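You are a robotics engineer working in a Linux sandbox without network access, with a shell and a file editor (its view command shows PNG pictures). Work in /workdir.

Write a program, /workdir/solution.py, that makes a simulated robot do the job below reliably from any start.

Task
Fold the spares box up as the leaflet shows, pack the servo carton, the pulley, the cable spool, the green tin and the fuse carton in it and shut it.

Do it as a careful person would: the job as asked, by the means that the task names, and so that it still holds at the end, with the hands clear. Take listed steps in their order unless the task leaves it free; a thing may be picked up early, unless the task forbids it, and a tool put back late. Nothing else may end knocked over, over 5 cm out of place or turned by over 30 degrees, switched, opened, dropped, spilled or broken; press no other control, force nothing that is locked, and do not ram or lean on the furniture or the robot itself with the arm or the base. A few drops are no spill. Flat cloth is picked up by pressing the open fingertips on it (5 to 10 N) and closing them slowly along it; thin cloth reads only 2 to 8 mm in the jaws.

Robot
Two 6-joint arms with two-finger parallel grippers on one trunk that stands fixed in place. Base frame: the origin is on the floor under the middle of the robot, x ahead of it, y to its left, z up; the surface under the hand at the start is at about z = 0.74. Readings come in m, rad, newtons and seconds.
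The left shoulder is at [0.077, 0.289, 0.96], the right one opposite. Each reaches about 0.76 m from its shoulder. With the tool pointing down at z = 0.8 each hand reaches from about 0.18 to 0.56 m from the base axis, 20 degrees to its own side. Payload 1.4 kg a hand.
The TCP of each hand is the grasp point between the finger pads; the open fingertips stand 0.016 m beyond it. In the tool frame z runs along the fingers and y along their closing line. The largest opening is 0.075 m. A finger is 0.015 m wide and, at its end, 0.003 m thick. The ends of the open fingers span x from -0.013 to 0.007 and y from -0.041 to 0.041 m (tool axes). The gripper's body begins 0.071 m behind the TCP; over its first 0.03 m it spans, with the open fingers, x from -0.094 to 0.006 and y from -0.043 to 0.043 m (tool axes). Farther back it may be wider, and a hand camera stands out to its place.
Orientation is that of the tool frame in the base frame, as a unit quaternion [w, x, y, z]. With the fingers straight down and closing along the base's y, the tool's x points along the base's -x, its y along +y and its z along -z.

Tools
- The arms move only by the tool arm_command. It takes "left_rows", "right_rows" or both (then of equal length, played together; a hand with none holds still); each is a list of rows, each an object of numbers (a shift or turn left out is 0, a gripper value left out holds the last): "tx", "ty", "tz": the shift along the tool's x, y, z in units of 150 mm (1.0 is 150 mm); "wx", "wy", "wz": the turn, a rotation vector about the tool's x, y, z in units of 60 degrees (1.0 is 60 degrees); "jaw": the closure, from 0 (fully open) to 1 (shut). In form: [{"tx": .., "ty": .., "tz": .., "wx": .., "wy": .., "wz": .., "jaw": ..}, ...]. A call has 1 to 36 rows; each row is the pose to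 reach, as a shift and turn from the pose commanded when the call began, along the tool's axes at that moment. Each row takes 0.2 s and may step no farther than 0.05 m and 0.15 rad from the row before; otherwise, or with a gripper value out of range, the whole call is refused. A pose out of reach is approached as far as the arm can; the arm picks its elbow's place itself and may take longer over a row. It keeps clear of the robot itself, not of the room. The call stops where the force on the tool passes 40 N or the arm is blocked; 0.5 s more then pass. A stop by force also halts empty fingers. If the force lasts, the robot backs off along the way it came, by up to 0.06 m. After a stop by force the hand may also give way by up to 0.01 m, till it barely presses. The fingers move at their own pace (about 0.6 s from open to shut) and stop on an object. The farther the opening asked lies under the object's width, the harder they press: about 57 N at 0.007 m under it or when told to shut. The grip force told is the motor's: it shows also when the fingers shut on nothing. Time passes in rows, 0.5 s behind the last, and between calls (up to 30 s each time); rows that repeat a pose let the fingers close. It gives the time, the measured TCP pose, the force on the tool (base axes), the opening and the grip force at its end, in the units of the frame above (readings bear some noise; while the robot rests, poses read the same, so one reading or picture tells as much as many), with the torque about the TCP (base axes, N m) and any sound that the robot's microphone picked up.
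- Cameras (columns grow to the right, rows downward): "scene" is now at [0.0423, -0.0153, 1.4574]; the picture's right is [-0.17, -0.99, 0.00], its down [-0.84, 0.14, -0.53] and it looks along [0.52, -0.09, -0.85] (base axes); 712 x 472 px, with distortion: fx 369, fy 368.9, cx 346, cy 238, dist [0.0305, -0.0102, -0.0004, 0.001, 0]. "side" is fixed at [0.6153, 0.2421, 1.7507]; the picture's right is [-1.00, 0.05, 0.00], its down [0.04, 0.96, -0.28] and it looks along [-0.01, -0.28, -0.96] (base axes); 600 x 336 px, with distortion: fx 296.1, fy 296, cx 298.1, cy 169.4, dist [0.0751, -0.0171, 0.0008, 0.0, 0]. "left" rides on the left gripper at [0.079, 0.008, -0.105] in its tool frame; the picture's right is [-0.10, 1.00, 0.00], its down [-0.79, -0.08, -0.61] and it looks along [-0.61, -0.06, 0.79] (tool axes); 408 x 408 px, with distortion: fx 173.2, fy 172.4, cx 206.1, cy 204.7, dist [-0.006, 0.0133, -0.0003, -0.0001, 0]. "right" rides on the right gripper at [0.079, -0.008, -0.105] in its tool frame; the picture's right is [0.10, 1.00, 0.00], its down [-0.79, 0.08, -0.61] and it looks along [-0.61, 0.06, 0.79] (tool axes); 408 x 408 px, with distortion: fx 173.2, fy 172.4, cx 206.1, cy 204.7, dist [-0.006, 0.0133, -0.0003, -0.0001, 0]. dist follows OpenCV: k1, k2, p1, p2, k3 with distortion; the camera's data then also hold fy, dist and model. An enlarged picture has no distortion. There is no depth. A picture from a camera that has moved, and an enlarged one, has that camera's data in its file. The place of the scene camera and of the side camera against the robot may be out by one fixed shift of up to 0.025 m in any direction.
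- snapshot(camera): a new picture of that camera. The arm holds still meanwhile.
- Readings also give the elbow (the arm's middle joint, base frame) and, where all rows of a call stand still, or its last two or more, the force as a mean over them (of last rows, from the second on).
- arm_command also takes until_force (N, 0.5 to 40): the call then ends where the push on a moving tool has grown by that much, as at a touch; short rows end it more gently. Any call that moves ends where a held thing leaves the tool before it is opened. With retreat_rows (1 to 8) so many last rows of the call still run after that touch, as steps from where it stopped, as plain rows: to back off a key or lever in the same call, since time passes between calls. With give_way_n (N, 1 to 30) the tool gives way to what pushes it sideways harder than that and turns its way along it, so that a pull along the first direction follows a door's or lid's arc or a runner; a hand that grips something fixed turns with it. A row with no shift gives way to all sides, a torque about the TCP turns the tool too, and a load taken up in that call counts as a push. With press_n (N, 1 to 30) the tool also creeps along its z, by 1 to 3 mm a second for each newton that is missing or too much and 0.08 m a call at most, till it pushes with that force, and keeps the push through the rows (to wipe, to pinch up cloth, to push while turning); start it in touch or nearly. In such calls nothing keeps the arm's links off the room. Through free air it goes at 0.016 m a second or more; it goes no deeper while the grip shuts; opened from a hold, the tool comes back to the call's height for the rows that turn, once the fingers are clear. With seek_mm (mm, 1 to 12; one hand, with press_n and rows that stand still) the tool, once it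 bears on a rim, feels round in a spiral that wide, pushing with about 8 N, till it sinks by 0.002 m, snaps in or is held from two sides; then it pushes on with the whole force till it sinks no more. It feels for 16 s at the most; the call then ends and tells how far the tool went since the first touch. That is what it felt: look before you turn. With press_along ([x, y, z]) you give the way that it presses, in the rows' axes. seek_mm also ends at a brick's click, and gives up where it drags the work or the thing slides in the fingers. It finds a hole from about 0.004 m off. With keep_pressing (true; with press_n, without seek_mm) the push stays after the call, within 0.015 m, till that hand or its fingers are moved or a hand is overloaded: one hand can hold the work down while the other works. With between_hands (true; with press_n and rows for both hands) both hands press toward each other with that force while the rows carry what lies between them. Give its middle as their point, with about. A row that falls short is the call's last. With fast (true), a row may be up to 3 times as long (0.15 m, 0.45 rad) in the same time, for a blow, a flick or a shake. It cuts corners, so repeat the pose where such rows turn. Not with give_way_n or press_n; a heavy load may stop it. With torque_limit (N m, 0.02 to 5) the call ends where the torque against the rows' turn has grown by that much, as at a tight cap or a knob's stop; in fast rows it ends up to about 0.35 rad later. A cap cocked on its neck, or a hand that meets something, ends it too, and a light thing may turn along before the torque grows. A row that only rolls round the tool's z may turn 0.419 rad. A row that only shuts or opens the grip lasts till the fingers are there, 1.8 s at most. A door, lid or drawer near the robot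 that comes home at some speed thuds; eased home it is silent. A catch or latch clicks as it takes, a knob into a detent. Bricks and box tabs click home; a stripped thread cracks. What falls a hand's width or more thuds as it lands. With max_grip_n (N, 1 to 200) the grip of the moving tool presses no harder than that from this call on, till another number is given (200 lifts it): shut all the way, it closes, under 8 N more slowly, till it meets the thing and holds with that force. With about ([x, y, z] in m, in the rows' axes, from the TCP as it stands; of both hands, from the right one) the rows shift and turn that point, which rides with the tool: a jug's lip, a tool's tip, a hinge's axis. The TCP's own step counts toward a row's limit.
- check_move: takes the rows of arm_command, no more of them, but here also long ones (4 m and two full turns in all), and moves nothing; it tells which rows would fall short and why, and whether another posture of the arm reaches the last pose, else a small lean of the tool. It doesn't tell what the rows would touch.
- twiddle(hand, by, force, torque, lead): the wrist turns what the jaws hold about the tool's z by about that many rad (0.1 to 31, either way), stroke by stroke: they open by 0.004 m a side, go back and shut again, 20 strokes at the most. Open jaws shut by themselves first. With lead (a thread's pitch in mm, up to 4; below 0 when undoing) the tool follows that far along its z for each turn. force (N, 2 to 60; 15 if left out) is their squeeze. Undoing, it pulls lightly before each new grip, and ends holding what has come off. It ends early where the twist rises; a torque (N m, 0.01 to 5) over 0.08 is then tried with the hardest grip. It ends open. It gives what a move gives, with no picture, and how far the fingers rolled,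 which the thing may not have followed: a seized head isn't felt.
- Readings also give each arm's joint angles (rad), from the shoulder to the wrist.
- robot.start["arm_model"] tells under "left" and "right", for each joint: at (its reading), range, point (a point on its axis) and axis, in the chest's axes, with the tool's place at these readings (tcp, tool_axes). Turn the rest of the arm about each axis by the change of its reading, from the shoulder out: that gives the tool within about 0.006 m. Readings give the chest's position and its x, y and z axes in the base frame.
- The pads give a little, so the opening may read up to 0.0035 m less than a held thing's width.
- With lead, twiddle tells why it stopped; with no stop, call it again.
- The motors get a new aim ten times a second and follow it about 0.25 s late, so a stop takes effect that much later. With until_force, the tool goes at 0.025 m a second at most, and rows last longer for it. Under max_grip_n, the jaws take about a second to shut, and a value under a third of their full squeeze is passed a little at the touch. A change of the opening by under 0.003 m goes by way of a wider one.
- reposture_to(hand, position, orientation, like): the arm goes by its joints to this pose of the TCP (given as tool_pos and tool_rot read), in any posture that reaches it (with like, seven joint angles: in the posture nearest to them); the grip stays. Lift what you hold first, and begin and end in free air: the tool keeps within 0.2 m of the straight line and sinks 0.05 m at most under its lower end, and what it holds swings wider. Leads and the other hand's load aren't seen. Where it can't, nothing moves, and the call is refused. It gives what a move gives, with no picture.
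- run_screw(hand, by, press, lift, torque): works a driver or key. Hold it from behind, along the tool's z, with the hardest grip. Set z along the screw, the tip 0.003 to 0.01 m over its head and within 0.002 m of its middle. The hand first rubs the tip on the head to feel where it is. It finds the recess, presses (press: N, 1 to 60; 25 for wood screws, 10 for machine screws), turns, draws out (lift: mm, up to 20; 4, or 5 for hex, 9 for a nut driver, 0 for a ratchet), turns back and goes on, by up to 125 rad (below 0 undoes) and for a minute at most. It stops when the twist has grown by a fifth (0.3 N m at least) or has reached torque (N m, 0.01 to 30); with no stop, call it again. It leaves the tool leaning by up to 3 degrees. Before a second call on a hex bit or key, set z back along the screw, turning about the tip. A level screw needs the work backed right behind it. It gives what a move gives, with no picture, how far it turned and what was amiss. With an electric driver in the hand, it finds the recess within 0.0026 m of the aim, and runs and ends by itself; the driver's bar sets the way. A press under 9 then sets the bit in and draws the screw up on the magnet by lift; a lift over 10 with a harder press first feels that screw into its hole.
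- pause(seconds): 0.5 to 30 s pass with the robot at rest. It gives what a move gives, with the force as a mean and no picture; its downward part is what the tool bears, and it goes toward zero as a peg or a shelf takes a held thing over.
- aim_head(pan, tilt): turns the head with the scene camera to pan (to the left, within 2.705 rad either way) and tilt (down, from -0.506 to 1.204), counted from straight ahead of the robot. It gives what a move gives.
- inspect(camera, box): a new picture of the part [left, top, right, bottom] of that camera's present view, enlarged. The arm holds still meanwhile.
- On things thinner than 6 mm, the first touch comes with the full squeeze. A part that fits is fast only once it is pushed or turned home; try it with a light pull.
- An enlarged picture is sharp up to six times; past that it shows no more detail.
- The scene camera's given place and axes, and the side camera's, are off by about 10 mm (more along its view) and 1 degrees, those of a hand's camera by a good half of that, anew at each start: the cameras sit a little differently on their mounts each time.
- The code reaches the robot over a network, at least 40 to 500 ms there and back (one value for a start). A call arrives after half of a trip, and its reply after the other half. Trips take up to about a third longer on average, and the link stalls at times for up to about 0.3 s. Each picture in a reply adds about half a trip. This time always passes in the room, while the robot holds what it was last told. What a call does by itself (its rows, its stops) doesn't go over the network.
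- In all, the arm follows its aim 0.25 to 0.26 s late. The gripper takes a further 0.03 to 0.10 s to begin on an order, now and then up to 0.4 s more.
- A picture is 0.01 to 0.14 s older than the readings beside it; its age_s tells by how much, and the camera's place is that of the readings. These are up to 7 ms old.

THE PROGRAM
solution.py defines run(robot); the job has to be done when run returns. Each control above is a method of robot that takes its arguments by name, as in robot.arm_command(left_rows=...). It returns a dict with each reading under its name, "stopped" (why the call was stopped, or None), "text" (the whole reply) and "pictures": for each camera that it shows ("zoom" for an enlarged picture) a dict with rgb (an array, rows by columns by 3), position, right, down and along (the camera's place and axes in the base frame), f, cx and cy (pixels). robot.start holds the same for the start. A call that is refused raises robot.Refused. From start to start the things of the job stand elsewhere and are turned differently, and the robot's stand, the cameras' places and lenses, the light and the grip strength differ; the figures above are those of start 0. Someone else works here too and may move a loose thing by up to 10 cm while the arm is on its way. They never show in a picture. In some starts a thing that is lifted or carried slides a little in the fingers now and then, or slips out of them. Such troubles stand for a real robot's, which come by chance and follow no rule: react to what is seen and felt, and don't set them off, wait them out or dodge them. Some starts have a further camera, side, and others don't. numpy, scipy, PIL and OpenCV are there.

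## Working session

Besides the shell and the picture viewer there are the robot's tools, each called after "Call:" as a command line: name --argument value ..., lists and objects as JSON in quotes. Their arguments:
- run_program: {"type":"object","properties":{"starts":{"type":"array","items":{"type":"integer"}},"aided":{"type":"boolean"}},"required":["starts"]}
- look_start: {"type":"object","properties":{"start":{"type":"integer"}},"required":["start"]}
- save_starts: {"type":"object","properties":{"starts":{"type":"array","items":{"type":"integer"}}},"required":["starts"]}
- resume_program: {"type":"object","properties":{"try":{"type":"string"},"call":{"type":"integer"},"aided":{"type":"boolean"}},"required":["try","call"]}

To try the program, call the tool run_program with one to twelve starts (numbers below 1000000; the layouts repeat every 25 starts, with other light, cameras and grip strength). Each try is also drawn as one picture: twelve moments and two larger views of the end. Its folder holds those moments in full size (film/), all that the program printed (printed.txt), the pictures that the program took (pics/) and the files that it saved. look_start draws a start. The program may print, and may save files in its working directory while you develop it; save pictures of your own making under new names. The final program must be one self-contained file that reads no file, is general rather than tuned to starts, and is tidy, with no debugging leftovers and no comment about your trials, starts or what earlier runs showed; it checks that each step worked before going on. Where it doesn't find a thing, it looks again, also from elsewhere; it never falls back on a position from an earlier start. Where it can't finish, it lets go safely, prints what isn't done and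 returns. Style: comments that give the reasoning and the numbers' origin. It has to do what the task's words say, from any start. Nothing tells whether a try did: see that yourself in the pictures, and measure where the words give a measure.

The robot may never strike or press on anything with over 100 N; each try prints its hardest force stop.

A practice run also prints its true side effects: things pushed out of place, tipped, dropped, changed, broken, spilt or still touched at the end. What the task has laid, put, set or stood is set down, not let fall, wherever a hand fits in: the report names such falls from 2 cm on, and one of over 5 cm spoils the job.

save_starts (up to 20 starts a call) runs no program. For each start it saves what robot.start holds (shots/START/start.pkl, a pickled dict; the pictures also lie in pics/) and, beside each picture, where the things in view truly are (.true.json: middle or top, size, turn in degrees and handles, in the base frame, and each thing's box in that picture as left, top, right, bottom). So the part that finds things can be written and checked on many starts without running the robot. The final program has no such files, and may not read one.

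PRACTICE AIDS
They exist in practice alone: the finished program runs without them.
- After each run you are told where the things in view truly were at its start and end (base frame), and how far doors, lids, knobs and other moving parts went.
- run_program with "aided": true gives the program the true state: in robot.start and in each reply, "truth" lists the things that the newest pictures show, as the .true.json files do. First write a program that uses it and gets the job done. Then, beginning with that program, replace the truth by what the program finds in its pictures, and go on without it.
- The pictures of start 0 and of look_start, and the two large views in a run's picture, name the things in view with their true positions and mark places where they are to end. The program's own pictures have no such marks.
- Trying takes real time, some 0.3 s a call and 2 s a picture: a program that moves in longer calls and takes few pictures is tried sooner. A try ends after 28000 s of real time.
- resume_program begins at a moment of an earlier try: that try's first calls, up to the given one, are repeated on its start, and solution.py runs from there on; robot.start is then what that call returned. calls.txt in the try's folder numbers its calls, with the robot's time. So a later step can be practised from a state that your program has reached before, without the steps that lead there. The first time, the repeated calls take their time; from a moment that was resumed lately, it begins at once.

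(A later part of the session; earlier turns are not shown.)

```bash
cd /workdir/dev; cat p1_geom.py p2_box.py
```

```text
import itertools
import math

import cv2
import numpy as np
from scipy.ndimage import map_coordinates
from scipy.spatial import cKDTree
from scipy.spatial.distance import cdist

# ---------------------------------------------------------------- geometry
# Lengths are in mm throughout (the robot's metres are converted where they come in and go out),
# poses are 4x4 matrices, and angles are in degrees except for joint angles.

EX, EY, UP = np.eye(3)
TABLE_Z = 740.0


class Failed(Exception):
    """A step that could not be done or could not be confirmed."""


def unit(v):
    v = np.asarray(v, float)
    return v / np.linalg.norm(v)


def cross(a, b):
    a, b = np.asarray(a), np.asarray(b)
    return a[..., [1, 2, 0]] * b[..., [2, 0, 1]] - a[..., [2, 0, 1]] * b[..., [1, 2, 0]]


def cos(deg):
    return math.cos(math.radians(deg))


def sin(deg):
    return math.sin(math.radians(deg))


def wrap(deg):
    return (deg + 180.0) % 360.0 - 180.0


def from_rotvec(w):
    return cv2.Rodrigues(np.asarray(w, float))[0]


def to_rotvec(R):
    w = np.array([R[2, 1] - R[1, 2], R[0, 2] - R[2, 0], R[1, 0] - R[0, 1]]) / 2
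    s, c = np.linalg.norm(w), (np.trace(R) - 1) / 2
    if s > 1e-6:
        return w / s * math.atan2(s, c)
    return w if c > 0 else cv2.Rodrigues(np.ascontiguousarray(R))[0][:, 0]


def rot(axis, deg):
    return from_rotvec(unit(axis) * math.radians(deg))


def pose(p, R=None):
    T = np.eye(4)
    T[:3, 3] = p
    if R is not None:
        T[:3, :3] = R
    return T


def inverse(T):
    return pose(-T[:3, :3].T @ T[:3, 3], T[:3, :3].T)


def apply(T, p):
    return np.asarray(p, float) @ T[:3, :3].T + T[:3, 3]


def about(point, R):
    """The turn R about a point."""
    point = np.asarray(point, float)
    return pose(point - R @ point, R)


def nudge(x):
    """The pose for a shift x[:3] and a rotation vector x[3:]."""
    return pose(x[:3], from_rotvec(x[3:6]))


def gap(A, B):
    """The inverse of nudge: what leads from A to B, in A's axes."""
    D = inverse(A) @ B
    return np.r_[D[:3, 3], to_rotvec(D[:3, :3])]


def blend(A, B, s):
    return A @ nudge(s * gap(A, B))


def axes(z, x):
    """The rotation whose z lies along z and whose x is as near to x as it can be."""
    z = unit(z)
    x = unit(np.asarray(x, float) - np.dot(x, z) * z)
    return np.column_stack([x, cross(z, x), z])


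def on_table(x, y, yaw):
    return pose([x, y, TABLE_Z], rot(UP, yaw))


def yaw_of(T):
    return math.degrees(math.atan2(T[1, 0], T[0, 0]))


# ---------------------------------------------------------------- the arms
# Link lengths and joint ranges are those of robot.start["arm_model"], brought to the posture with
# the upper arm upright and the forearm and tool level. "Tool pose" below always means the frame
# of the TCP moved out to the middle of the fingers' flat ends, since the tips do all the work.

SIDE = {'left': 1.0, 'right': -1.0}
TIP = np.array([2.0, 0.0, 16.0])
UPPER, FORE, FORE_SKEW = 264.0, math.hypot(245, 60), math.atan2(60, 245)
WRIST = 74.0
REACH = np.array([44.0, 0.0, 166.2]) + TIP
LOW = np.array([-2.583, -1.536, 0.035, -1.536, 0.035, -2.059])
HIGH = np.array([3.019, 2.059, 3.054, 1.536, 3.107, 2.059])


def shoulder(hand):
    return np.array([60.0, 300.0 * SIDE[hand], 960.0])


def chain(hand, q):
    """The tool pose for six joint angles, with a point on each joint's axis and that axis.

    Like the two functions after it, this takes one posture or a whole array of them.
    """
    s = SIDE[hand]
    q1, q2, q3, q4, q5, q6 = np.moveaxis(q, -1, 0)[..., None]
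    out = np.cos(q1) * EX - s * np.sin(q1) * EY
    side = cross(UP, out)
    fore, pitch = q2 + q3 - FORE_SKEW, q2 + q3 + q4 - math.pi / 2
    ahead = np.cos(pitch) * out - np.sin(pitch) * UP
    under = cross(side, ahead)
    p0 = shoulder(hand) + 0 * out
    p1 = p0 + 20.0 * out
    p2 = p1 + UPPER * (np.sin(q2) * out + np.cos(q2) * UP)
    p3 = p2 + FORE * (np.sin(fore) * out + np.cos(fore) * UP)
    p4 = p3 + WRIST * ahead
    z = np.sin(q5) * ahead - s * np.cos(q5) * side
    x = np.cos(q6) * under - s * np.sin(q6) * cross(z, under)
    T = np.zeros(out.shape[:-1] + (4, 4))
    T[..., :3, :] = np.stack([x, cross(z, x), z, p4 + REACH[0] * x + REACH[2] * z], -1)
    T[..., 3, 3] = 1
    return T, np.stack([p0, p1, p2, p3, p4, p4], -2), np.stack([0 * out - s * UP, side, side, side, -s * under, -s * z], -2)


def joints_for(hand, T):
    """The elbow-up joint angles for a tool pose, ranges unchecked; too far off, the elbow is straight."""
    s = SIDE[hand]
    x, z = T[..., :3, 0], T[..., :3, 2]
    c = T[..., :3, 3] - REACH[0] * x - REACH[2] * z - shoulder(hand)
    bearing = np.arctan2(c[..., 1], c[..., 0])
    out = np.cos(bearing)[..., None] * EX + np.sin(bearing)[..., None] * EY
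    yaw = np.arcsin(np.clip((z * cross(UP, out)).sum(-1), -1, 1))
    pitch = np.arctan2(-z[..., 2], (z * out).sum(-1))
    r = np.hypot(c[..., 0], c[..., 1]) - 20.0 - WRIST * np.cos(pitch)
    h = c[..., 2] + WRIST * np.sin(pitch)
    bend = np.arccos(np.clip((r * r + h * h - UPPER ** 2 - FORE ** 2) / (2 * UPPER * FORE), -1, 1))
    q2 = np.arctan2(r, h) - np.arctan2(FORE * np.sin(bend), UPPER + FORE * np.cos(bend))
    q3 = bend + FORE_SKEW
    under = -np.sin(pitch)[..., None] * out - np.cos(pitch)[..., None] * UP
    roll = np.arctan2((cross(under, x) * z).sum(-1), (under * x).sum(-1))
    return np.stack([-s * bearing, q2, q3, pitch - q2 - q3 + math.pi / 2, math.pi / 2 + s * yaw, -s * roll], -1)


def slack(q):
    """How far (rad) the nearest joint is from its end; a nearly straight elbow counts as an end."""
    return np.minimum(np.minimum(q - LOW, HIGH - q).min(-1), q[..., 2] - FORE_SKEW - 0.15)


class ArmModel:
    """What lies between an arm's joint readings and its true tool pose.

    x holds six joint offsets (rad), the shift and tilt of the arm's foot, and the shift and turn
    of the hand camera on its mount. SPREAD is how far each may be off, after the task's sheet.
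    """
    SPREAD = np.r_[0.025, 0.025, 0.025, 0.05, 0.05, 0.06, [2.0] * 3, 0.01, 0.01, 1e-4, [8.0] * 3, [0.012] * 3]
    # Rough masses (kg) of upper arm, forearm, wrist and gripper, and the give of each joint
    # (rad per N m), as fitted to hand-camera views.
    MASS = np.array([1.3, 1.0, 0.45, 0.4, 0.65])
    GIVE = np.radians([0.0, 0.06, 0.15, 0.2, 0.2, 0.0])

    def __init__(self, hand, mount):
        self.hand, self.mount, self.x = hand, mount, np.zeros(18)

    def sag(self, q):
        T, p, a = chain(self.hand, q)
        middles = np.array([(p[1] + p[2]) / 2, (p[2] + p[3]) / 2, (p[3] + p[4]) / 2,
                            apply(T, [-46, 0, -166]), apply(T, [-42, 0, -101])])
        torque = np.zeros(6)
        for i in range(1, 5):
            lever = self.MASS[i - 1:] @ (middles[i - 1:] - p[i])
            torque[i] = cross(lever, -0.00981 * UP) @ a[i]
        return self.GIVE * torque

    def foot(self, x):
        return pose(shoulder(self.hand)) @ nudge(x[6:12]) @ pose(-shoulder(self.hand))

    def tool(self, q, x=None):
        x = self.x if x is None else x
        return self.foot(x) @ chain(self.hand, q + x[:6] + self.sag(q))[0]

    def lens(self, x=None):
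        """The hand camera's pose in the tool's frame."""
        return self.mount @ nudge((self.x if x is None else x)[12:])

    def joints_for(self, T):
        return joints_for(self.hand, inverse(self.foot(self.x)) @ T)

    def readings_for(self, T):
        q = self.joints_for(T)
        return q - self.x[:6] - self.sag(q)

    def slack(self, q):
        """The slack of both the true joints and their readings, since each has to stay in range."""
        return np.minimum(slack(q), slack(q - self.x[:6]))

# ---------------------------------------------------------------- the box
# Box frame: origin on the table under the middle of the floor panel, x to the right, y towards the
# lid. Outlines and creases were measured on the flat blank; the card is 3 mm thick.

CARD = 3.0
HALF_W, HALF_D = 111.5, 76.5


def both_halves(half):
    return half + [(-x, y) for x, y in reversed(half)]


def panel_table():
    """name -> (parent, a point on the crease, direction away from the parent, outline)"""
    table = {
        'floor': (None, (0, HALF_D), (0, -1), both_halves([(HALF_W, -HALF_D), (HALF_W, HALF_D)])),
        'front': ('floor', (0, -HALF_D), (0, -1), both_halves([(112.7, -121.6), (112.7, -80), (HALF_W, -HALF_D)])),
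        'top': ('front', (0, -121.6), (0, -1), both_halves([(108.5, -128.4), (108.5, -121.6)])),
        'inner': ('top', (0, -128.4), (0, -1),
                  both_halves([(44, -172), (45.5, -175), (76.5, -175), (78, -172), (105.8, -172), (108.5, -128.4)])),
        'back': ('floor', (0, HALF_D), (0, 1), both_halves([(HALF_W, HALF_D), (HALF_W, 121.7)])),
        'lid': ('back', (0, 121.7), (0, 1), both_halves([(107.7, 121.7), (107.7, 265)])),
        'flap': ('lid', (0, 265), (0, 1), both_halves([(101.5, 265), (90, 300.2)])),
    }
    right = {
        'side': ('floor', (HALF_W, 0), (1, 0), [(HALF_W, -73.3), (156.5, -73.3), (156.5, 73.3), (HALF_W, 73.3)]),
        'front ear': ('side', (0, -73.3), (0, -1),
                      [(114.5, -132.1), (144.3, -132.1), (154.6, -112.6), (154.6, -73.3), (114.5, -73.3)]),
        'back ear': ('side', (0, 73.3), (0, 1), [(114.7, 73.3), (154.5, 73.3), (154.5, 105.7), (144.3, 126), (114.7, 126)]),
        'wing': ('lid', (107.3, 0), (1, 0), [(107.3, 127.8), (114, 129.4), (122, 134.9), (130, 144), (137, 155),
                                             (143.5, 168.3), (143.5, 243.3), (107.3, 257.3)]),
    }
    for word, s in (('right ', 1), ('left ', -1)):
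        for name, (parent, point, away, outline) in right.items():
            table[word + name] = (word + parent if parent == 'side' else parent, (s * point[0], point[1]),
                                  (s * away[0], away[1]), [(s * x, y) for x, y in outline[::s]])
    return table


PANELS = panel_table()
SLOTS = [[(43.7, -72.2), (43.7, -67.9), (79.8, -67.9), (79.8, -72.2)],
         [(-79.8, -72.2), (-79.8, -67.9), (-43.7, -67.9), (-43.7, -72.2)]]


def mid_plane(points):
    points = np.asarray(points, float)
    return np.c_[points, np.full(len(points), CARD / 2)]


def tipped(deg):
    """The floor's pose when it is tipped up about the back wall's crease."""
    return about([0, HALF_D, CARD / 2], rot(EX, -deg))


def panel_poses(angles):
    """Where each panel lies in the box frame when the creases stand at these angles (0 is flat).

    The angle 'floor' tips the floor up while the back wall stays as it is.
    """
    poses = {}
    for name, (parent, point, away, _) in PANELS.items():
        if parent is None:
            poses[name] = tipped(angles.get(name, 0.0))
        elif name == 'back':
            poses[name] = tipped(-angles.get(name, 0.0))
        else:
            poses[name] = poses[parent] @ about([*point, CARD / 2], rot([away[1], -away[0], 0], angles.get(name, 0.0)))
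    return poses


def carried_by(name):
    """The panel and all that hang on it."""
    return [name] + [n for child, p in PANELS.items() if p[0] == name and child != 'back' for n in carried_by(child)]


def edge_samples():
    """Points 1 mm apart on every panel's rim, with the rim's direction and the panel's number."""
    points, along, owner = [], [], []
    for k, (name, panel) in enumerate(PANELS.items()):
        for outline in [panel[3]] + (SLOTS if name == 'floor' else []):
            corners = mid_plane(outline)
            for a, b in zip(corners, np.roll(corners, -1, axis=0)):
                n = max(1, round(np.linalg.norm(b - a)))
                points.append(a + ((np.arange(n) + 0.5) / n)[:, None] * (b - a))
                along.append(np.tile(unit(b - a), (n, 1)))
                owner += [k] * n
    return np.concatenate(points), np.concatenate(along), np.array(owner)


RIM, RIM_ALONG, RIM_OWNER = edge_samples()


# ---------------------------------------------------------------- pictures

class Picture:
    """A camera picture with its lens; 'flat' pixels are those of the same lens without distortion."""

    def __init__(self, data):
        self.rgb = data['rgb']
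        self.size = self.rgb.shape[1::-1]
        self.f = np.array([data['f'], data.get('fy', data['f'])], float)
        self.centre = np.array([data['cx'], data['cy']], float)
        self.K = np.array([[self.f[0], 0, self.centre[0]], [0, self.f[1], self.centre[1]], [0, 0, 1]])
        self.dist = np.array(data.get('dist', np.zeros(5)), float)
        u, _, v = np.linalg.svd(np.column_stack([data['right'], data['down'], data['along']]))
        self.told = pose(np.array(data['position']) * 1000, u @ v)
        self.found_rim = None

    def flat(self, X):
        """Flat pixels of points given in the camera's frame."""
        return X[..., :2] / np.maximum(X[..., 2:], 1.0) * self.f + self.centre

    def pixels(self, X):
        """True pixels of points given in the camera's frame."""
        p = X[..., :2] / np.maximum(X[..., 2:], 1.0)
        x, y = p[..., 0], p[..., 1]
        r2 = np.minimum(x * x + y * y, 3.0)
        k1, k2, p1, p2 = self.dist[:4]
        g = 1 + k1 * r2 + k2 * r2 * r2
        p = np.stack([x * g + 2 * p1 * x * y + p2 * (r2 + 2 * x * x), y * g + p1 * (r2 + 2 * y * y) + 2 * p2 * x * y], -1)
        return p * self.f + self.centre

    def flatten(self, uv):
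        return cv2.undistortPoints(np.array(uv, float).reshape(-1, 1, 2), self.K, self.dist, P=self.K)[:, 0]

    def warmth(self):
        """+1 on card and -1 on the blue table, whatever the light; None if either isn't in view."""
        f = cv2.GaussianBlur(self.rgb.astype('f4'), (0, 0), 0.7)
        c = (f[..., 0] - f[..., 2]) / (f[..., 0] + f[..., 2] + 15)
        warm, cold = c[c > 0.16], c[c < -0.05]
        if len(warm) < 200 or len(cold) < 30:
            return None
        hi, lo = np.median(warm), np.median(cold)
        return (c - (hi + lo) / 2) / ((hi - lo) / 2)

    def rim(self):
        """Flat pixels where card meets table, with normals that point to the table."""
        if self.found_rim is None:
            self.found_rim = np.zeros((0, 2)), np.zeros((0, 2))
            c = self.warmth()
            if c is not None:
                found = []
                for dy, dx in ((0, 1), (1, 0)):
                    a, b = c[:c.shape[0] - dy, :c.shape[1] - dx], c[dy:, dx:]
                    v, u = np.nonzero(a * b < 0)
                    s = a[v, u] / (a[v, u] - b[v, u])
                    found.append(np.c_[u + s * dx, v + s * dy])
                p = np.concatenate(found)
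                n = -np.c_[sample(cv2.Sobel(c, cv2.CV_32F, 1, 0), p), sample(cv2.Sobel(c, cv2.CV_32F, 0, 1), p)]
                n /= np.linalg.norm(n, axis=1, keepdims=True) + 1e-9
                # The robot's greys lie between the two colours, so its outlines drop out here.
                ok = (sample(c, p - 2.5 * n) > 0.55) & (sample(c, p + 2.5 * n) < -0.55)
                if ok.any():
                    self.found_rim = self.flatten(p[ok]), n[ok]
        return self.found_rim


def sample(image, uv):
    return map_coordinates(image, [uv[..., 1], uv[..., 0]], order=1, mode='nearest')


def clip_near(X, near=15.0):
    """The part of a polygon that lies in front of the camera."""
    out = []
    for a, b in zip(X, np.roll(X, -1, axis=0)):
        if a[2] >= near:
            out.append(a)
        if (a[2] >= near) != (b[2] >= near):
            out.append(a + (b - a) * (near - a[2]) / (b[2] - a[2]))
    return np.array(out)


def silhouette(picture, view, poses):
    """The box's shadow in flat pixels, at twice the size; view takes the box frame to the camera's."""
    mask = np.zeros((2 * picture.size[1], 2 * picture.size[0]), np.uint8)
    for name, panel in PANELS.items():
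        for outline, value in [(panel[3], 1)] + ([(s, 0) for s in SLOTS] if name == 'floor' else []):
            X = clip_near(apply(view @ poses[name], mid_plane(outline)))
            if len(X) > 2:
                cv2.fillPoly(mask, [np.round(picture.flat(X) * 16).astype(np.int32)], value, shift=3)
    return mask


class Fit:
    """The result of fit_box: camera (in the box frame), angles, their covariance and the support."""

    def __init__(self, camera, angles, free, cov, count, share):
        self.camera, self.angles, self.cov, self.count, self.share = camera, angles, cov, count, share
        self.doubt = {name: math.degrees(math.sqrt(cov[6 + i, 6 + i])) for i, name in enumerate(free)}


def fit_box(picture, camera, cov, angles=None, doubt=None, widest=8.0):
    """Lays the box model over the line where card meets table in a picture.

    camera is the guessed camera pose in the box frame and cov its covariance; angles are the
    guessed creases, of which those in doubt (name -> degrees) are fitted too. The search narrows
    from 'widest' pixels to half a pixel, with Cauchy weights against stray edges.
    """
    angles, doubt = dict(angles or {}), doubt or {}
    free, names = list(doubt), list(PANELS)
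    n = 6 + len(free)
    prior = np.zeros((n, n))
    prior[:6, :6] = np.linalg.inv(cov)
    prior[6:, 6:] = np.diag([math.radians(doubt[k]) ** -2 for k in free])
    seen, seen_normal = picture.rim()
    guess, start = camera, [angles.get(k, 0.0) for k in free]
    information, count, share = prior, 0, 0.0
    scales = [s for s in (20, 14, 10, 7, 5, 3.5, 2.5, 1.7, 1.2, 0.8, 0.6, 0.5) if s <= widest]
    for scale in scales if len(seen) >= 20 else []:
        view, poses = inverse(camera), panel_poses(angles)
        frames = np.array([view @ poses[k] for k in names])[RIM_OWNER]
        X = np.einsum('nij,nj->ni', frames[:, :3, :3], RIM) + frames[:, :3, 3]
        along, face = np.einsum('nij,nj->ni', frames[:, :3, :3], RIM_ALONG), frames[:, :3, 2]
        uv = picture.flat(X)
        normal = (picture.flat(X + along) - uv)[:, ::-1] * [1, -1]
        normal /= np.linalg.norm(normal, axis=1, keepdims=True) + 1e-9
        mask = silhouette(picture, view, poses)
        ahead, behind = (sample(mask, 2 * (uv + k * normal)) > 0 for k in (1.1, -1.1))
        normal[ahead] *= -1
        keep = np.nonzero((ahead != behind) & (X[:, 2] > 20) & (uv > -2).all(1) & (uv < np.add(picture.size, 2)).all(1))[0]
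        if len(keep) < 20:
            break
        # A cut edge that faces the camera shows dark, and the colour changes in its middle;
        # elsewhere the rim is that of the card's near face.
        hidden_cut = (np.cross(along, face) * X).sum(1) > 0
        X = X - (hidden_cut * np.sign((face * X).sum(1)) * CARD / 2)[:, None] * face
        uv = picture.flat(X)
        turn_cost = 4.0 + 3.0 * scale
        distance, i = cKDTree(np.c_[uv[keep], normal[keep] * turn_cost]).query(np.c_[seen, seen_normal * turn_cost])
        ok = distance < 4 * scale + 3
        i = keep[i[ok]]
        error = ((uv[i] - seen[ok]) * normal[i]).sum(1)
        pull = normal[i] * picture.f / X[i, 2:]
        pull = np.c_[pull, -(pull * X[i, :2]).sum(1) / X[i, 2]]
        J = np.zeros((len(i), n))
        J[:, :3], J[:, 3:6] = -pull, np.cross(pull, X[i])
        for j, name in enumerate(free):
            _, point, away, _ = PANELS[name]
            T = view @ poses[name]
            swing = np.cross(T[:3, :3] @ [away[1], -away[0], 0], X[i] - apply(T, [*point, CARD / 2]))
            J[:, 6 + j] = (swing * pull).sum(1) * np.isin(RIM_OWNER[i], [names.index(k) for k in carried_by(name)])
        off = np.r_[gap(guess, camera), np.radians([angles.get(k, 0.0) - a for k, a in zip(free, start)])]
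        step = np.zeros(n)
        for _ in range(4):
            # Neighbouring pixels err alike, so about four of them count as one.
            weight = 1 / (scale ** 2 + (error + J @ step) ** 2) / 4
            information = J.T @ (weight[:, None] * J) + prior
            step = -np.linalg.solve(information, J.T @ (weight * error) + prior @ off)
        camera = camera @ nudge(step)
        for j, name in enumerate(free):
            angles[name] = angles.get(name, 0.0) + math.degrees(step[6 + j])
        count = int((np.abs(error + J @ step) < 1.0).sum())
        share = count / len(seen)
    return Fit(camera, angles, free, np.linalg.inv(information), count, share)


def spread(mm, deg):
    return np.diag([mm ** 2] * 3 + [math.radians(deg) ** 2] * 3)
```

```bash
cd /workdir/dev; cat p3_rig.py p4_cal.py
```

```text
# ---------------------------------------------------------------- moving

def from_quaternion(w, x, y, z):
    v = np.array([x, y, z]) * math.copysign(1.0, w)
    s = np.linalg.norm(v)
    return from_rotvec(v / max(s, 1e-9) * 2 * math.atan2(s, abs(w)))


def to_quaternion(R):
    w = to_rotvec(R)
    angle = np.linalg.norm(w)
    return [math.cos(angle / 2), *map(float, w / max(angle, 1e-9) * math.sin(angle / 2))]


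def fractions(legs, mm, deg):
    """Equal parts that cut every leg (a pair of poses) into steps no longer than these."""
    steps = [gap(a, b) for a, b in legs]
    n = max(1, *(math.ceil(max(np.linalg.norm(d[:3]) / mm, math.degrees(np.linalg.norm(d[3:])) / deg) - 1e-3) for d in steps))
    return np.arange(1, n + 1) / n


class Key:
    """A state of a hand: its true tool pose, its opening, and the force (N) and torque (N mm, about
    the tool's origin) that it is to put on the work, in base axes."""

    def __init__(self, T, jaw=None, force=(0, 0, 0), torque=(0, 0, 0), at=None):
        self.T, self.jaw = T, jaw
        self.load = np.r_[force, np.add(torque, 0 if at is None else cross(at - T[:3, 3], force))].astype(float)

    def with_jaw(self, jaw):
        return Key(self.T, jaw, self.load[:3], self.load[3:])

    def within(self, frame):
        """This key, given in a frame, in the base frame."""
        return Key(frame @ self.T, self.jaw, frame[:3, :3] @ self.load[:3], frame[:3, :3] @ self.load[3:])

    def raised(self, mm):
        """The same pose higher up, and without its load."""
        return Key(pose(UP * mm) @ self.T, self.jaw)

    def towards(self, other, s):
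        load = self.load + s * (other.load - self.load)
        return Key(blend(self.T, other.T, s), self.jaw + s * (other.jaw - self.jaw), load[:3], load[3:])


class Arm:
    """One arm's state. 'key' is what was last asked of it and 'sent' the pose that the controller
    holds for that. The joints are springs, so a load is asked for by sending each joint that much
    further; 'trim' is a further joint offset that makes up for friction."""

    STIFFNESS = np.array([80.0, 80.0, 80.0, 10.0, 10.0, 10.0]) * 1000

    def __init__(self, hand, start):
        self.hand = hand
        self.read(start)
        self.model = ArmModel(hand, inverse(self.told) @ Picture(start['pictures'][hand]).told)
        self.sent, self.trim, self.key = self.told, np.zeros(6), Key(self.at, self.width)
        self.adrift = False

    def read(self, reply):
        h = self.hand
        self.told = pose(np.array(reply[h + '_tool_pos']) * 1000, from_quaternion(*reply[h + '_tool_rot'])) @ pose(TIP)
        # The pose is given with more digits than the joint angles are.
        self.q = joints_for(h, self.told)
        self.force = np.array(reply.get(h + '_mean force', reply[h + '_ft_force']))
        self.torque = np.array(reply[h + '_wrist_torque']) * 1000
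        self.width = reply[h + '_grip_width'] * 1000

    @property
    def at(self):
        return self.model.tool(self.q)

    @property
    def camera(self):
        return self.at @ self.model.lens()

    @property
    def lag(self):
        return float(np.linalg.norm((self.key.T - self.at)[:3, 3]))

    def order(self, key):
        """The pose to send for a key."""
        q = self.model.readings_for(key.T)
        T, p, a = chain(self.hand, q)
        q = q + self.trim + (cross(a, T[:3, 3] - p) @ key.load[:3] + a @ key.load[3:]) / self.STIFFNESS
        if min(slack(q), slack(self.model.joints_for(key.T))) < -0.03:
            raise Failed(f'the {self.hand} arm cannot reach {np.round(key.T[:3, 3])}')
        return chain(self.hand, q)[0]


class Rig:
    """The robot, moved in true (calibrated) coordinates."""

    def __init__(self, robot):
        self.robot = robot
        self.arms = {hand: Arm(hand, robot.start) for hand in SIDE}
        self.reply = robot.start

    def __getitem__(self, hand):
        return self.arms[hand]

    def take(self, reply):
        self.reply = reply
        for arm in self.arms.values():
            arm.read(reply)
        return reply['stopped']

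    def pause(self, seconds=0.5):
        self.take(self.robot.pause(seconds=seconds))

    def picture(self, camera):
        return Picture(self.robot.snapshot(camera=camera)['pictures'][camera])

    def zoom(self, camera, box):
        return Picture(self.robot.inspect(camera=camera, box=[int(v) for v in box])['pictures']['zoom'])

    def play(self, paths, step=20.0, turn=7.0, hold=0, **options):
        """Runs the hands through their lists of keys or poses (hand -> list, equally long) together.

        Each leg is cut into rows of at most step mm and turn degrees, and within the controller's
        own limit for a row (50 mm, 0.15 rad). Returns why it stopped, or None.
        """
        rows = {h: [(self[h].sent, self[h].key)] for h in paths}
        for keys in zip(*paths.values()):
            keys = [k if isinstance(k, Key) else Key(k) for k in keys]
            legs = {h: (rows[h][-1][1], k.with_jaw(rows[h][-1][1].jaw if k.jaw is None else k.jaw)) for h, k in zip(paths, keys)}
            for s in fractions([(a.T, b.T) for a, b in legs.values()], step, turn):
                goals = {h: a.towards(b, s) for h, (a, b) in legs.items()}
                ends = {h: (rows[h][-1][0], self[h].order(key)) for h, key in goals.items()}
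                for part in fractions(ends.values(), 46.0, 8.4):
                    for h, (a, b) in ends.items():
                        rows[h].append((blend(a, b, part), goals[h]))
        return self.send({h: r[1:] + r[-1:] * hold for h, r in rows.items()}, **options)

    def send(self, rows, **options):
        for i in range(0, len(next(iter(rows.values()))), 36):
            part, args = {h: r[i:i + 36] for h, r in rows.items()}, {}
            for h, r in part.items():
                tcp = pose(-TIP)
                steps = [np.r_[gap(self[h].sent @ tcp, T @ tcp) / np.repeat([150.0, math.pi / 3], 3), np.clip(1 - key.jaw / 75, 0, 1)]
                         for T, key in r]
                args[h + '_rows'] = [dict(zip(('tx', 'ty', 'tz', 'wx', 'wy', 'wz', 'jaw'), map(float, s))) for s in steps]
            stopped = self.take(self.robot.arm_command(**args, **options))
            if not stopped and 'out of reach' in self.reply['text']:
                # The controller gave up on some rows; only a last row that fell short matters.
                if any(np.linalg.norm(gap(self[h].told, r[-1][0])[:3]) > 25 + np.linalg.norm(r[-1][1].load[:3]) * 4 for h, r in part.items()):
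                    stopped = 'out of reach'
                for h in part:
                    self[h].adrift = True
            if stopped:
                # After a stop the controller holds both hands about where they are.
                for arm in self.arms.values():
                    arm.sent, arm.trim, arm.key = arm.told, np.zeros(6), Key(arm.at, arm.key.jaw)
                    arm.adrift = True
                return stopped
            for h, r in part.items():
                self[h].sent, self[h].key = r[-1]
        return None

    def move(self, hand, *keys, **options):
        return self.play({hand: keys}, **options)

    def settle(self, hand, within=1.5):
        """Makes up for the joints' friction, which leaves a free hand up to 10 mm short of its key."""
        arm = self[hand]
        for _ in range(3):
            if arm.lag < within:
                break
            arm.trim += np.clip(arm.model.readings_for(arm.key.T) - arm.q, -0.04, 0.04)
            self.move(hand, arm.key, hold=1)

    def grip(self, hand, jaw, rows=3, **options):
        return self.send({hand: [(self[hand].sent, self[hand].key.with_jaw(jaw))] * rows}, **options)

    def jump(self, hand, T):
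        """Goes by the joints to a pose in free air; the controller's pose is known exactly after it."""
        arm = self[hand]
        arm.trim, key = np.zeros(6), Key(T, arm.key.jaw)
        sent = arm.order(key)
        stopped = self.take(self.robot.reposture_to(hand=hand, position=[float(v) / 1000 for v in apply(sent, -TIP)],
                                                    orientation=to_quaternion(sent[:3, :3])))
        arm.sent, arm.key = (arm.told, Key(arm.at, key.jaw)) if stopped else (sent, key)
        arm.adrift = bool(stopped)
        return stopped

# ---------------------------------------------------------------- calibration
# The readings may be 20 mm off, but the card is 3 mm thick. The flat blank serves as a target:
# each hand views it in several postures, and its own fingertips tie the camera to the tool.

TIP_WINDOW = [140, 140, 280, 280]
BACKLASH = math.radians(0.1)


def apexes(width):
    """The corners of the fingertips nearest the camera, in the tool's frame."""
    return np.array([[4.5, -width / 2 - 1.0, 0.0], [4.5, width / 2 + 1.0, 0.0]])


def find_apexes(zooms, lens, width):
    """The two fingertip corners in enlarged hand pictures, or None.

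    The fingers are all that stays dark while the background changes from view to view.
    """
    bright = cv2.GaussianBlur(np.max([z.rgb.max(axis=2) for z in zooms], axis=0), (0, 0), 1.0)
    found = []
    for u, v in zooms[0].flat(apply(inverse(lens), apexes(width))).astype(int):
        left, top = max(0, u - 60), max(0, v - 70)
        window = bright[top:v + 90, left:u + 60]
        level = cv2.threshold(window, 0, 255, cv2.THRESH_OTSU)[0]
        _, labels, stats, _ = cv2.connectedComponentsWithStats((window <= level).astype(np.uint8))
        rooted = [k for k in np.unique(labels[-1]) if k]
        if not rooted:
            return None
        k = max(rooted, key=lambda k: stats[k, cv2.CC_STAT_AREA])
        rows, columns = np.nonzero(labels == k)
        tip = rows < rows.min() + 4
        row, column = rows.min(), round(columns[tip].mean())
        if row < 12 or row > len(window) - 20 or np.ptp(columns[tip]) > 16:
            return None
        # The end lies where the brightness is halfway between the finger's and the background's.
        profile = window[row - 8:row + 9, column].astype(float)
        if profile[:3].mean() < 1.5 * profile[-3:].mean():
            return None
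        light = np.clip((profile - profile[-3:].mean()) / (profile[:3].mean() - profile[-3:].mean()), 0, 1)
        found.append([left + columns[tip].mean(), top + row - 8.5 + light.sum()])
    return np.array(found)


def jacobian(f, x, steps):
    y = f(x)
    return y, np.column_stack([(f(x + d) - y) / d.sum() for d in np.diag(steps)])


def camera_play(model, q):
    """The covariance of the hand camera's pose, in its own axes, that the joints' backlash leaves."""
    here = model.tool(q) @ model.lens()
    J = jacobian(lambda v: gap(here, model.tool(v) @ model.lens()), q, [1e-4] * 6)[1]
    return J @ J.T * BACKLASH ** 2 + spread(0.15, 0.03)


def solve_calibration(models, views, tips, box):
    """Fits both arms' models and the blank's place (x, y, yaw) to all views; returns that place.

    views holds (hand, joint readings, Fit); tips maps a hand to (zoom, pixels, opening).
    """
    hands = list(models)
    spreads = np.r_[np.tile(ArmModel.SPREAD, len(hands)), 60.0, 60.0, 20.0]
    centre = np.r_[np.zeros(len(spreads) - 3), box]
    z = np.r_[np.concatenate([models[h].x for h in hands]), box]
    steps = np.r_[ArmModel.SPREAD, 1.0, 1.0, 1.0] * 1e-3
    misfit = []
    for round_ in range(6):
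        H, g, misfit = np.diag(spreads ** -2), (z - centre) / spreads ** 2, []
        for k, hand in enumerate(hands):
            model, own = models[hand], np.r_[18 * k:18 * k + 18, len(z) - 3:len(z)]
            terms = [(lambda v, q=q, fit=fit: gap(fit.camera, inverse(on_table(*v[18:])) @ model.tool(q, v[:18]) @ model.lens(v[:18])),
                      fit.cov[:6, :6] + camera_play(model, q)) for h, q, fit in views if h == hand]
            if hand in tips:
                zoom, pixels, width = tips[hand]
                terms.append((lambda v: (zoom.flat(apply(inverse(model.lens(v[:18])), apexes(width))) - pixels).ravel(),
                              np.eye(4) * 0.6 ** 2))
            for f, cov in terms:
                e, J = jacobian(f, z[own], steps)
                W = np.linalg.inv(cov)
                misfit.append(math.sqrt(e @ W @ e / len(e)))
                if round_ >= 2:
                    W = W / (1 + (misfit[-1] / 2.5) ** 2)
                H[np.ix_(own, own)] += J.T @ W @ J
                g[own] += J.T @ W @ e
        z = z - np.linalg.solve(H, g)
        for k, hand in enumerate(hands):
            models[hand].x = z[18 * k:18 * k + 18]
    return z[-3:], float(np.median(misfit))


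def survey_poses(hand, box, count):
    """Poses over the blank that differ most in their joints, in an order that is short to drive."""
    rng, found = np.random.default_rng(0), []
    for _ in range(4000):
        z = rot([*rng.normal(size=2), 0], 42 * math.sqrt(rng.uniform())) @ -UP
        T = pose(apply(box, rng.uniform([-120, -110, 75], [120, 150, 130])), axes(z, [*rng.normal(size=2), 0]))
        camera, sight = apply(T, [77, 0, -121]), T[:3, :3] @ [-0.61, 0, 0.79]
        q = joints_for(hand, T)
        # The camera has to look down on the blank, and from clear of the robot's own trunk.
        if slack(q) > 0.15 and q[2] < 2.45 and sight[2] < -0.65 and min(T[0, 3], camera[0]) > 250:
            spot = apply(inverse(box), camera + sight * (TABLE_Z - camera[2]) / sight[2])
            if abs(spot[0]) < 120 and -130 < spot[1] < 200:
                found.append((q * [2, 2, 1.5, 1, 1, 0.5], T))
    if len(found) < count:
        raise Failed(f'the {hand} hand cannot get a view of the blank')
    Q = np.array([q for q, _ in found])
    chosen = [int(np.linalg.norm(Q - Q.mean(0), axis=1).argmin())]
    while len(chosen) < count:
        chosen.append(int(np.linalg.norm(Q[:, None] - Q[chosen], axis=2).min(1).argmax()))
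    order = min(itertools.permutations(chosen), key=lambda o: np.abs(np.diff(Q[list(o)] / [2, 2, 1.5, 1, 1, 0.5], axis=0)).max(1).sum())
    return [found[i][1] for i in order]


def parked(hand):
    """Beside the work, out of the scene camera's view of it and of the other hand's way."""
    return pose([250, 280 if hand == 'left' else -400, 960], axes(-UP, [-1, 0, 0]))


def calibrate(rig, box, count=7):
    """Fits both arms' models; returns the blank's pose as the calibrated arms see it."""
    views, tips = [], {}
    for hand, arm in rig.arms.items():
        zooms = []
        for T in survey_poses(hand, box, count):
            if rig.swing({hand: T}, 75, hold=1):
                raise Failed('a hand met something over the blank')
            picture = rig.picture(hand)
            fit = fit_box(picture, inverse(box) @ arm.at @ arm.model.lens(), spread(15, 4), widest=20)
            log(hand, fit.count, round(fit.share, 2))
            if fit.share > 0.7 and fit.count > 250:
                views.append((hand, arm.q, fit))
            if hand not in tips:
                zooms.append(rig.zoom(hand, TIP_WINDOW))
                pixels = find_apexes(zooms, arm.model.mount, 75) if len(zooms) > 2 else None
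                if pixels is not None:
                    tips[hand] = zooms[0], pixels, 75
        rig.swing({hand: parked(hand)})
        if hand not in tips or sum(v[0] == hand for v in views) < count - 3:
            raise Failed(f'the {hand} camera gave too few clear views of the blank')
    place, misfit = solve_calibration({h: a.model for h, a in rig.arms.items()}, views, tips, [*box[:2, 3], yaw_of(box)])
    log('cal', place, misfit, *[np.r_[np.degrees(a.model.x[:6]), a.model.x[12:15], np.degrees(a.model.x[15:])] for a in rig.arms.values()])
    if misfit > 3:
        raise Failed('the views of the blank do not agree')
    return on_table(*place)
```

```bash
cd /workdir/dev; cat p5_plan.py; cat d0.py e3.py e2.py mk.sh lg.sh
```

```text
# ---------------------------------------------------------------- room to move
# The hand as balls (x, y, z, radius) in the tool's frame, measured on pictures of it. A finger is a
# wedge, 68 mm long and 98 mm wide at its root; y counts from its pad.

FINGER_BALLS = np.array([[-10, 6, -38, 14], [-5, 14, -70, 14], [-32, 12, -62, 17], [-58, 14, -72, 16], [-84, 14, -76, 16]], float)
BODY_BALLS = np.array([[-16, 24, -92, 24], [-16, -24, -92, 24], [-76, 24, -92, 24], [-76, -24, -92, 24], [-46, 0, -132, 32],
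                       [-46, 0, -182, 36], [15, 0, -135, 9], [50, 0, -135, 9], [85, 0, -132, 20]], float)
HAND_BALLS = np.concatenate([FINGER_BALLS, FINGER_BALLS * [1, -1, 1, 1], BODY_BALLS])
OPENS = np.repeat([0.5, -0.5, 0.0], [5, 5, 9])
RADII = np.r_[HAND_BALLS[:, 3], 36, 36, [46] * 5]
# The shut fingers' two outer faces over their first 40 mm.
NOSE = np.array([[5 - part * (10 + 0.85 * d), s * (3 + 0.3 * d), -d] for d in np.arange(0, 41, 2.0)
                 for part in (0, 0.33, 0.67, 1) for s in (1, -1)])
# The robot's shoulder plate and its trunk, as lowest and highest corners.
BODY = np.array([[[-100.0, -410, 820], [165, 410, 895]], [[-100.0, -120, 0], [110, 120, 1500]]])
# Room (mm) that is all a move could wish for, and the least that it may have.
AMPLE, TIGHT = 25.0, 6.0


def hand_balls(T, jaw):
    local = HAND_BALLS[:, :3] + np.asarray(jaw)[..., None, None] * OPENS[:, None] * EY
    return local @ np.swapaxes(T[..., :3, :3], -1, -2) + T[..., None, :3, 3]


def arm_balls(hand, q, jaw):
    """The middles of the balls of hand, wrist motor and forearm; RADII go with them."""
    T, p, a = chain(hand, q)
    motor = p[..., 4:5, :] + SIDE[hand] * a[..., 4:5, :] * [[45], [78]]
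    forearm = p[..., 3:4, :] + (p[..., 2:3, :] - p[..., 3:4, :]) * np.linspace(0, 1, 5)[:, None]
    return np.concatenate([hand_balls(T, jaw), motor, forearm], -2)


def between(a, b):
    """The least gap between each arm in a and any arm in b (arrays of arm_balls)."""
    b = b.reshape(-1, len(RADII), 3)
    gaps = cdist(a.reshape(-1, 3), b.reshape(-1, 3)) - np.tile(RADII, len(b))
    return (gaps.min(1).reshape(a.shape[:-1]) - RADII).min(-1)


def box_points(angles, without=()):
    """A search tree of points on the panels that stand off the table."""
    poses = panel_poses(angles)
    found = [np.zeros((1, 3)) - 1000]
    for k, name in enumerate(PANELS):
        if name not in without:
            rim = RIM[RIM_OWNER == k][::5]
            points = apply(poses[name], np.concatenate([rim.mean(0) + (rim - rim.mean(0)) * s for s in (1, 0.7, 0.35)]))
            found.append(points[points[:, 2] > 8])
    return cKDTree(np.concatenate(found))


class Room:
    """What stands around the work."""

    def distance(self, points):
        return np.full(points.shape[:-1], 500.0)

    def margin(self, balls):
        """The room that an arm has; the balls stand about 8 mm proud of the parts that they cover."""
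        gaps = np.minimum(balls[..., 2] - TABLE_Z, self.distance(balls)) + 8
        for low, high in BODY:
            gaps = np.minimum(gaps, np.linalg.norm(balls - np.clip(balls, low, high), axis=-1))
        return (gaps - RADII).min(-1)


class Way:
    """One way to do a move: its keys in the box frame, a cost for being unusual, and the caller's details."""

    def __init__(self, keys, cost=0.0, **details):
        self.keys, self.cost = keys, cost
        self.__dict__.update(details)


class Ways:
    """The ways to do one move that keep the hand clear of the box's own walls, cheapest first."""

    def __init__(self, ways, walls):
        ways = sorted(ways, key=lambda way: way.cost)
        T = np.array([[key.T for key in way.keys] for way in ways])
        jaw = np.array([[key.jaw for key in way.keys] for way in ways], float)
        balls = hand_balls(T, jaw)
        clear = (np.minimum(walls.query(balls)[0], balls[..., 2]) + 8 - HAND_BALLS[:, 3]).min((1, 2))
        keep = np.nonzero(clear >= TIGHT)[0]
        self.ways, self.T, self.jaw = [ways[i] for i in keep], T[keep], jaw[keep]
        self.clear, self.cost = np.minimum(clear[keep], AMPLE), np.array([way.cost for way in self.ways])

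    def margins(self, model, room, boxes):
        """The least room of each way at each box pose; 0.01 rad of joint range counts as 1.5 mm."""
        q = model.joints_for(np.asarray(boxes)[:, None, None] @ self.T)
        margin = np.minimum(150 * model.slack(q).min(-1), self.clear)
        b, w = np.nonzero(margin >= TIGHT)
        margin[b, w] = np.minimum(margin[b, w], room.margin(arm_balls(model.hand, q[b, w], self.jaw[w])).min(-1, initial=AMPLE))
        return margin

    def balls(self, model, box, which):
        return arm_balls(model.hand, model.joints_for(box @ self.T[which]), self.jaw[which])


def other(hand):
    return 'right' if hand == 'left' else 'left'


class Choice:
    def __init__(self, score, hand, way, hold=None):
        self.score, self.hand, self.way, self.hold = score, hand, way, hold


def choose(rig, room, box, ways, holds=None, avoid=()):
    """The best hand and way at this box pose, with a hold for the other hand if the move needs one.

    The score is the least room less the costs. Returns None if nothing leaves TIGHT.
    """
    best = None
    for hand, arm in rig.arms.items():
        margin = ways.margins(arm.model, room, [box])[0]
        order = [i for i in np.argsort(ways.cost - margin, kind='stable') if margin[i] >= TIGHT and (hand, ways.ways[i]) not in avoid]
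        if holds is not None and order:
            model = rig[other(hand)].model
            held = holds.margins(model, room, [box])[0]
            free = np.nonzero(held >= TIGHT)[0]
            free = free[np.argsort((holds.cost - held)[free], kind='stable')[:150]]
            if not len(free):
                continue
            holding = holds.balls(model, box, free)
        for i in order[:12]:
            score, hold = margin[i] - ways.cost[i], None
            if best and score <= best.score:
                break
            if holds is not None:
                # The controller itself keeps the arms about 8 mm further apart than the balls do.
                both = np.minimum(np.minimum(held[free], margin[i]), between(holding, ways.balls(arm.model, box, i)).min(-1) - 8)
                scores = np.where(both >= TIGHT, both - ways.cost[i] - holds.cost[free], -np.inf)
                score, hold = scores.max(), holds.ways[free[scores.argmax()]]
            if score > (best.score if best else -np.inf):
                best = Choice(score, hand, ways.ways[i], hold)
    return best


def route(rig, room, hand, goal, jaw, walls=None, load=0.0):
    """Tool poses that take a hand to a goal through free air, straight in its joints or by one detour.

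    walls(points) gives the distance to the box; load is the radius of a thing in the fingers.
    """
    arm, partner = rig[hand], rig[other(hand)]
    a, b = arm.model.joints_for(arm.key.T), arm.model.joints_for(goal)
    standing = arm_balls(partner.hand, partner.model.joints_for(partner.at), partner.width)

    def margin(q):
        balls, tip = arm_balls(hand, q, jaw), chain(hand, q)[0][..., :3, 3]
        room_left = np.minimum(np.minimum(room.margin(balls), between(balls, standing) - 8), 150 * arm.model.slack(q) + 10)
        tip_room = np.minimum(tip[..., 2] - TABLE_Z, room.distance(tip))
        if walls is not None:
            room_left = np.minimum(room_left, (walls(balls) + 8 - RADII).min(-1))
            tip_room = np.minimum(tip_room, walls(tip))
        return np.minimum(room_left, tip_room - load - jaw / 4 - 5)

    # Near its ends a route need have no more room than the ends themselves.
    s = np.linspace(0, 1, 13)[1:, None]
    ends = margin(np.array([a, b]))
    wanted = np.minimum(AMPLE, np.minimum(ends[0] - 2 + 3 * np.arange(24), ends[1] - 2 + 3 * np.arange(24)[::-1]))
    rng, best = np.random.default_rng(0), None
    for count, width in ((1, 0.0), (60, 0.12), (150, 0.3), (400, 0.55)):
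        part = rng.uniform(0.1, 0.9, (count, 1)) if width else np.array([[0.5]])
        via = a + part * (b - a) + rng.normal(size=(count, 6)) * width * [1, 1, 1, 1, 1, 2]
        q = np.concatenate([a + s * (via - a)[:, None], via[:, None] + s * (b - via)[:, None]], 1)
        lack = np.maximum(wanted - margin(q), 0).max(1)
        length = np.linalg.norm(via - a, axis=1) + np.linalg.norm(b - via, axis=1)
        i = np.argmin(lack + length)
        if best is None or lack[i] < best[0]:
            best = lack[i], q[i]
        if best[0] < 1:
            break
    if best[0] > AMPLE - TIGHT:
        raise Failed(f'the {hand} hand has no clear way to {np.round(goal[:3, 3])}')
    steps = int(np.clip(np.abs(np.diff(best[1], axis=0)).max(1).sum() / 0.26, 1, 12))
    return list(arm.model.foot(arm.model.x) @ chain(hand, best[1][np.linspace(-1, 23, 2 * steps + 1)[1:].round().astype(int)])[0])


def travel(rig, room, hand, key, walls=None, load=0.0):
    arm = rig[hand]
    arm.trim = np.zeros(6)
    jaw = arm.key.jaw if key.jaw is None else key.jaw
    for _ in range(2):
        if not rig.move(hand, *[Key(T, jaw) for T in route(rig, room, hand, key.T, max(jaw, arm.width), walls, load)],
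                        step=40.0, turn=7.5, hold=1):
            if arm.adrift:
                rig.jump(hand, key.T)
            return
    raise Failed(f'the {hand} hand met something on its way')

# ---- debugging helpers (not part of the final program)
import pickle,os,glob
np.set_printoptions(precision=1,suppress=True,linewidth=220)
def log(*a):
    with open('log.txt','a') as f: print(*a,file=f)
def truth_of(r): return {t['name'].replace('spares box ',''):t for t in r.get('truth',[])}
def true_box(r):
    b=truth_of(r)['spares box']
    return on_table(b['centre'][0]*1000,b['centre'][1]*1000,b['yaw'])
def angles_of(r):
    T=truth_of(r)
    s=' '.join(f"{''.join(w[0] for w in n.split())}={t['now']:.0f}" for n,t in T.items() if 'now' in t and abs(t['now'])>.5)
    if 'spares box' in T:
        b=T['spares box'];s+=f" box{np.array(b['centre'])*1000} y{b['yaw']:.0f} t{b['tilt']}"
    return s
CALLS=[0]
class Counted:
    def __init__(s,robot): s.r=robot;s.start=robot.start;s.Refused=robot.Refused
    def __getattr__(s,n):
        def f(**k):
            CALLS[0]+=1;r=getattr(s.r,n)(**k)
            for l in r['text'].split('\n'):
                if any(w in l for w in('sound','click','heard','thud','short','reach')): log('   !!',CALLS[0],l[:200])
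            return r
        return f
def say(tag,g,B,*hs):
    I=inverse(B)
    log(f"[{CALLS[0]}] {tag} t={g.reply.get('time_s')}",*[f"{h[0]} at{apply(I,g[h].at[:3,3])} aim{apply(I,g[h].key.T[:3,3])} F{B[:3,:3].T@g[h].force} w{g[h].width:.1f}" for h in hs],angles_of(g.reply),(g.reply['stopped'] or '')[:60])
def P(B,tip,z,x): return B@pose(tip,axes(z,x))
CAMS={}
def look(g,cam,p,size):
    if cam not in CAMS: CAMS[cam]=g.picture(cam)
    c=CAMS[cam];X=apply(inverse(c.told),p);u,v=c.pixels(X);k=size/2/X[2]*c.f[0];W,H=c.size;a=k*W/H
    r=g.robot.inspect(camera=cam,box=[int(max(0,u-a)),int(max(0,v-k)),int(min(W,u+a)),int(min(H,v+k))])
    if 'truth' in r: g.reply=dict(g.reply,truth=r['truth'])
def save(name,g,**more):
    pickle.dump(({h:(dict(a.__dict__,model=None,key=(a.key.T,a.key.jaw,a.key.load)),a.model.mount,a.model.x) for h,a in g.arms.items()},CALLS[0],more),open(f'{name}.pkl','wb'));log('saved',name,'after call',CALLS[0])
def load(robot,run,name):
    g=Rig.__new__(Rig);g.robot=Counted(robot);g.reply=robot.start
    A,CALLS[0],more=pickle.load(open(glob.glob(f'/workdir/runs/{run:03d}_*')[0]+f'/{name}.pkl','rb'))
    g.arms={}
    for h,(d,m,x) in A.items():
        a=g.arms[h]=Arm.__new__(Arm);a.__dict__.update(d);a.model=ArmModel(h,m);a.model.x=x;a.adrift=d.get('adrift',False)
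        k=d.get('key');a.key=Key(k[0],k[1],k[2][:3],k[2][3:]) if k else Key(a.at,d['jaw'])
    return g,more
def tilted(lean,deg): return -UP*cos(deg)-np.array([*lean,0])*sin(deg)
def jsay(tag,g,B,h):
    a=g[h];I=inverse(B)
    log(f"[{CALLS[0]}] {tag} t={g.reply.get('time_s')} at{apply(I,a.at[:3,3])} aim{apply(I,a.key.T[:3,3])} F{B[:3,:3].T@a.force} lag(mrad){1000*(joints_for(h,a.sent)-a.q)}",(g.reply['stopped'] or '')[:40])


def peek(g,h):
    r=g.robot.inspect(camera=h,box=[90,90,330,310])
    if 'truth' in r: g.reply=dict(g.reply,truth=r['truth'])
LAST={}
def changes(r):
    T=truth_of(r);o=[]
    for n,t in T.items():
        if 'now' in t and abs(t['now']-LAST.get(n,0))>=2: LAST[n]=t['now'];o.append(f"{''.join(w[0] for w in n.split())}={t['now']:.0f}")
    if 'spares box' in T:
        b=T['spares box'];v=np.r_[np.array(b['centre'])*1000,b['yaw'],b['tilt']]
        if np.abs(v-LAST.get('box',0)).max()>=2: LAST['box']=v;o.append('box '+ints(v))
    return ' '.join(o)
def ints(v): return '('+' '.join(f'{x:.0f}' for x in v)+')'
def T(j,h,tag):
    g=j.rig;a=g[h];I=inverse(j.box)
    log(CALLS[0],tag,'t%.0f'%g.reply['time_s'],'at'+ints(apply(I,a.at[:3,3])),'lag'+ints(I[:3,:3]@(a.key.T-a.at)[:3,3]),'%.0fd'%np.degrees(np.linalg.norm(gap(a.at,a.key.T)[3:])),'w%.1f'%a.width,'F'+ints(I[:3,:3]@a.force),changes(g.reply),(g.reply['stopped'] or '')[:70])
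def keep(name,j,**m): save(name,j.rig,B=j.box,angles=j.angles,**m)
def job(robot,run,name):
    g,m=load(robot,run,name);j=Job(g,m['B'],Room());j.angles=m.get('angles',{});j.more=m;return j,g
def anew(robot,n,B,angles,run=9):
    j,g=job(robot,run,'cal');CALLS[0]=n
    g.take(robot.start)
    for h,a in g.arms.items():
        a.sent=a.told;a.key=Key(a.at,a.width);a.trim=np.zeros(6);g.jump(h,a.at)
    j.box=on_table(*B);j.angles=angles
    return j,g
def run(robot):
    g=Rig(robot);out={'start':robot.start}
    g.play({h:[blend(g[h].at,parked(h),1)] for h in SIDE},step=40,hold=1)
    for k,pt in enumerate(((0.0,1.0),(0.55,1.0))):
        g.take(robot.aim_head(pan=pt[0],tilt=pt[1]));out[k]=robot.snapshot(camera='scene')
    pickle.dump(out,open('views.pkl','wb'))
#!/bin/sh
cd /workdir/dev; cat p1_geom.py p2_box.py p3_rig.py p4_cal.py p5_plan.py p6_fold.py d0.py "$@" > ../solution.py; python3 -m py_compile ../solution.py
#!/bin/sh
d=$(ls -d /workdir/runs/* | tail -1); cat $d/log.txt | grep -v '^   box' | sed 's/  */ /g' | cut -c1-${1:-190}
```

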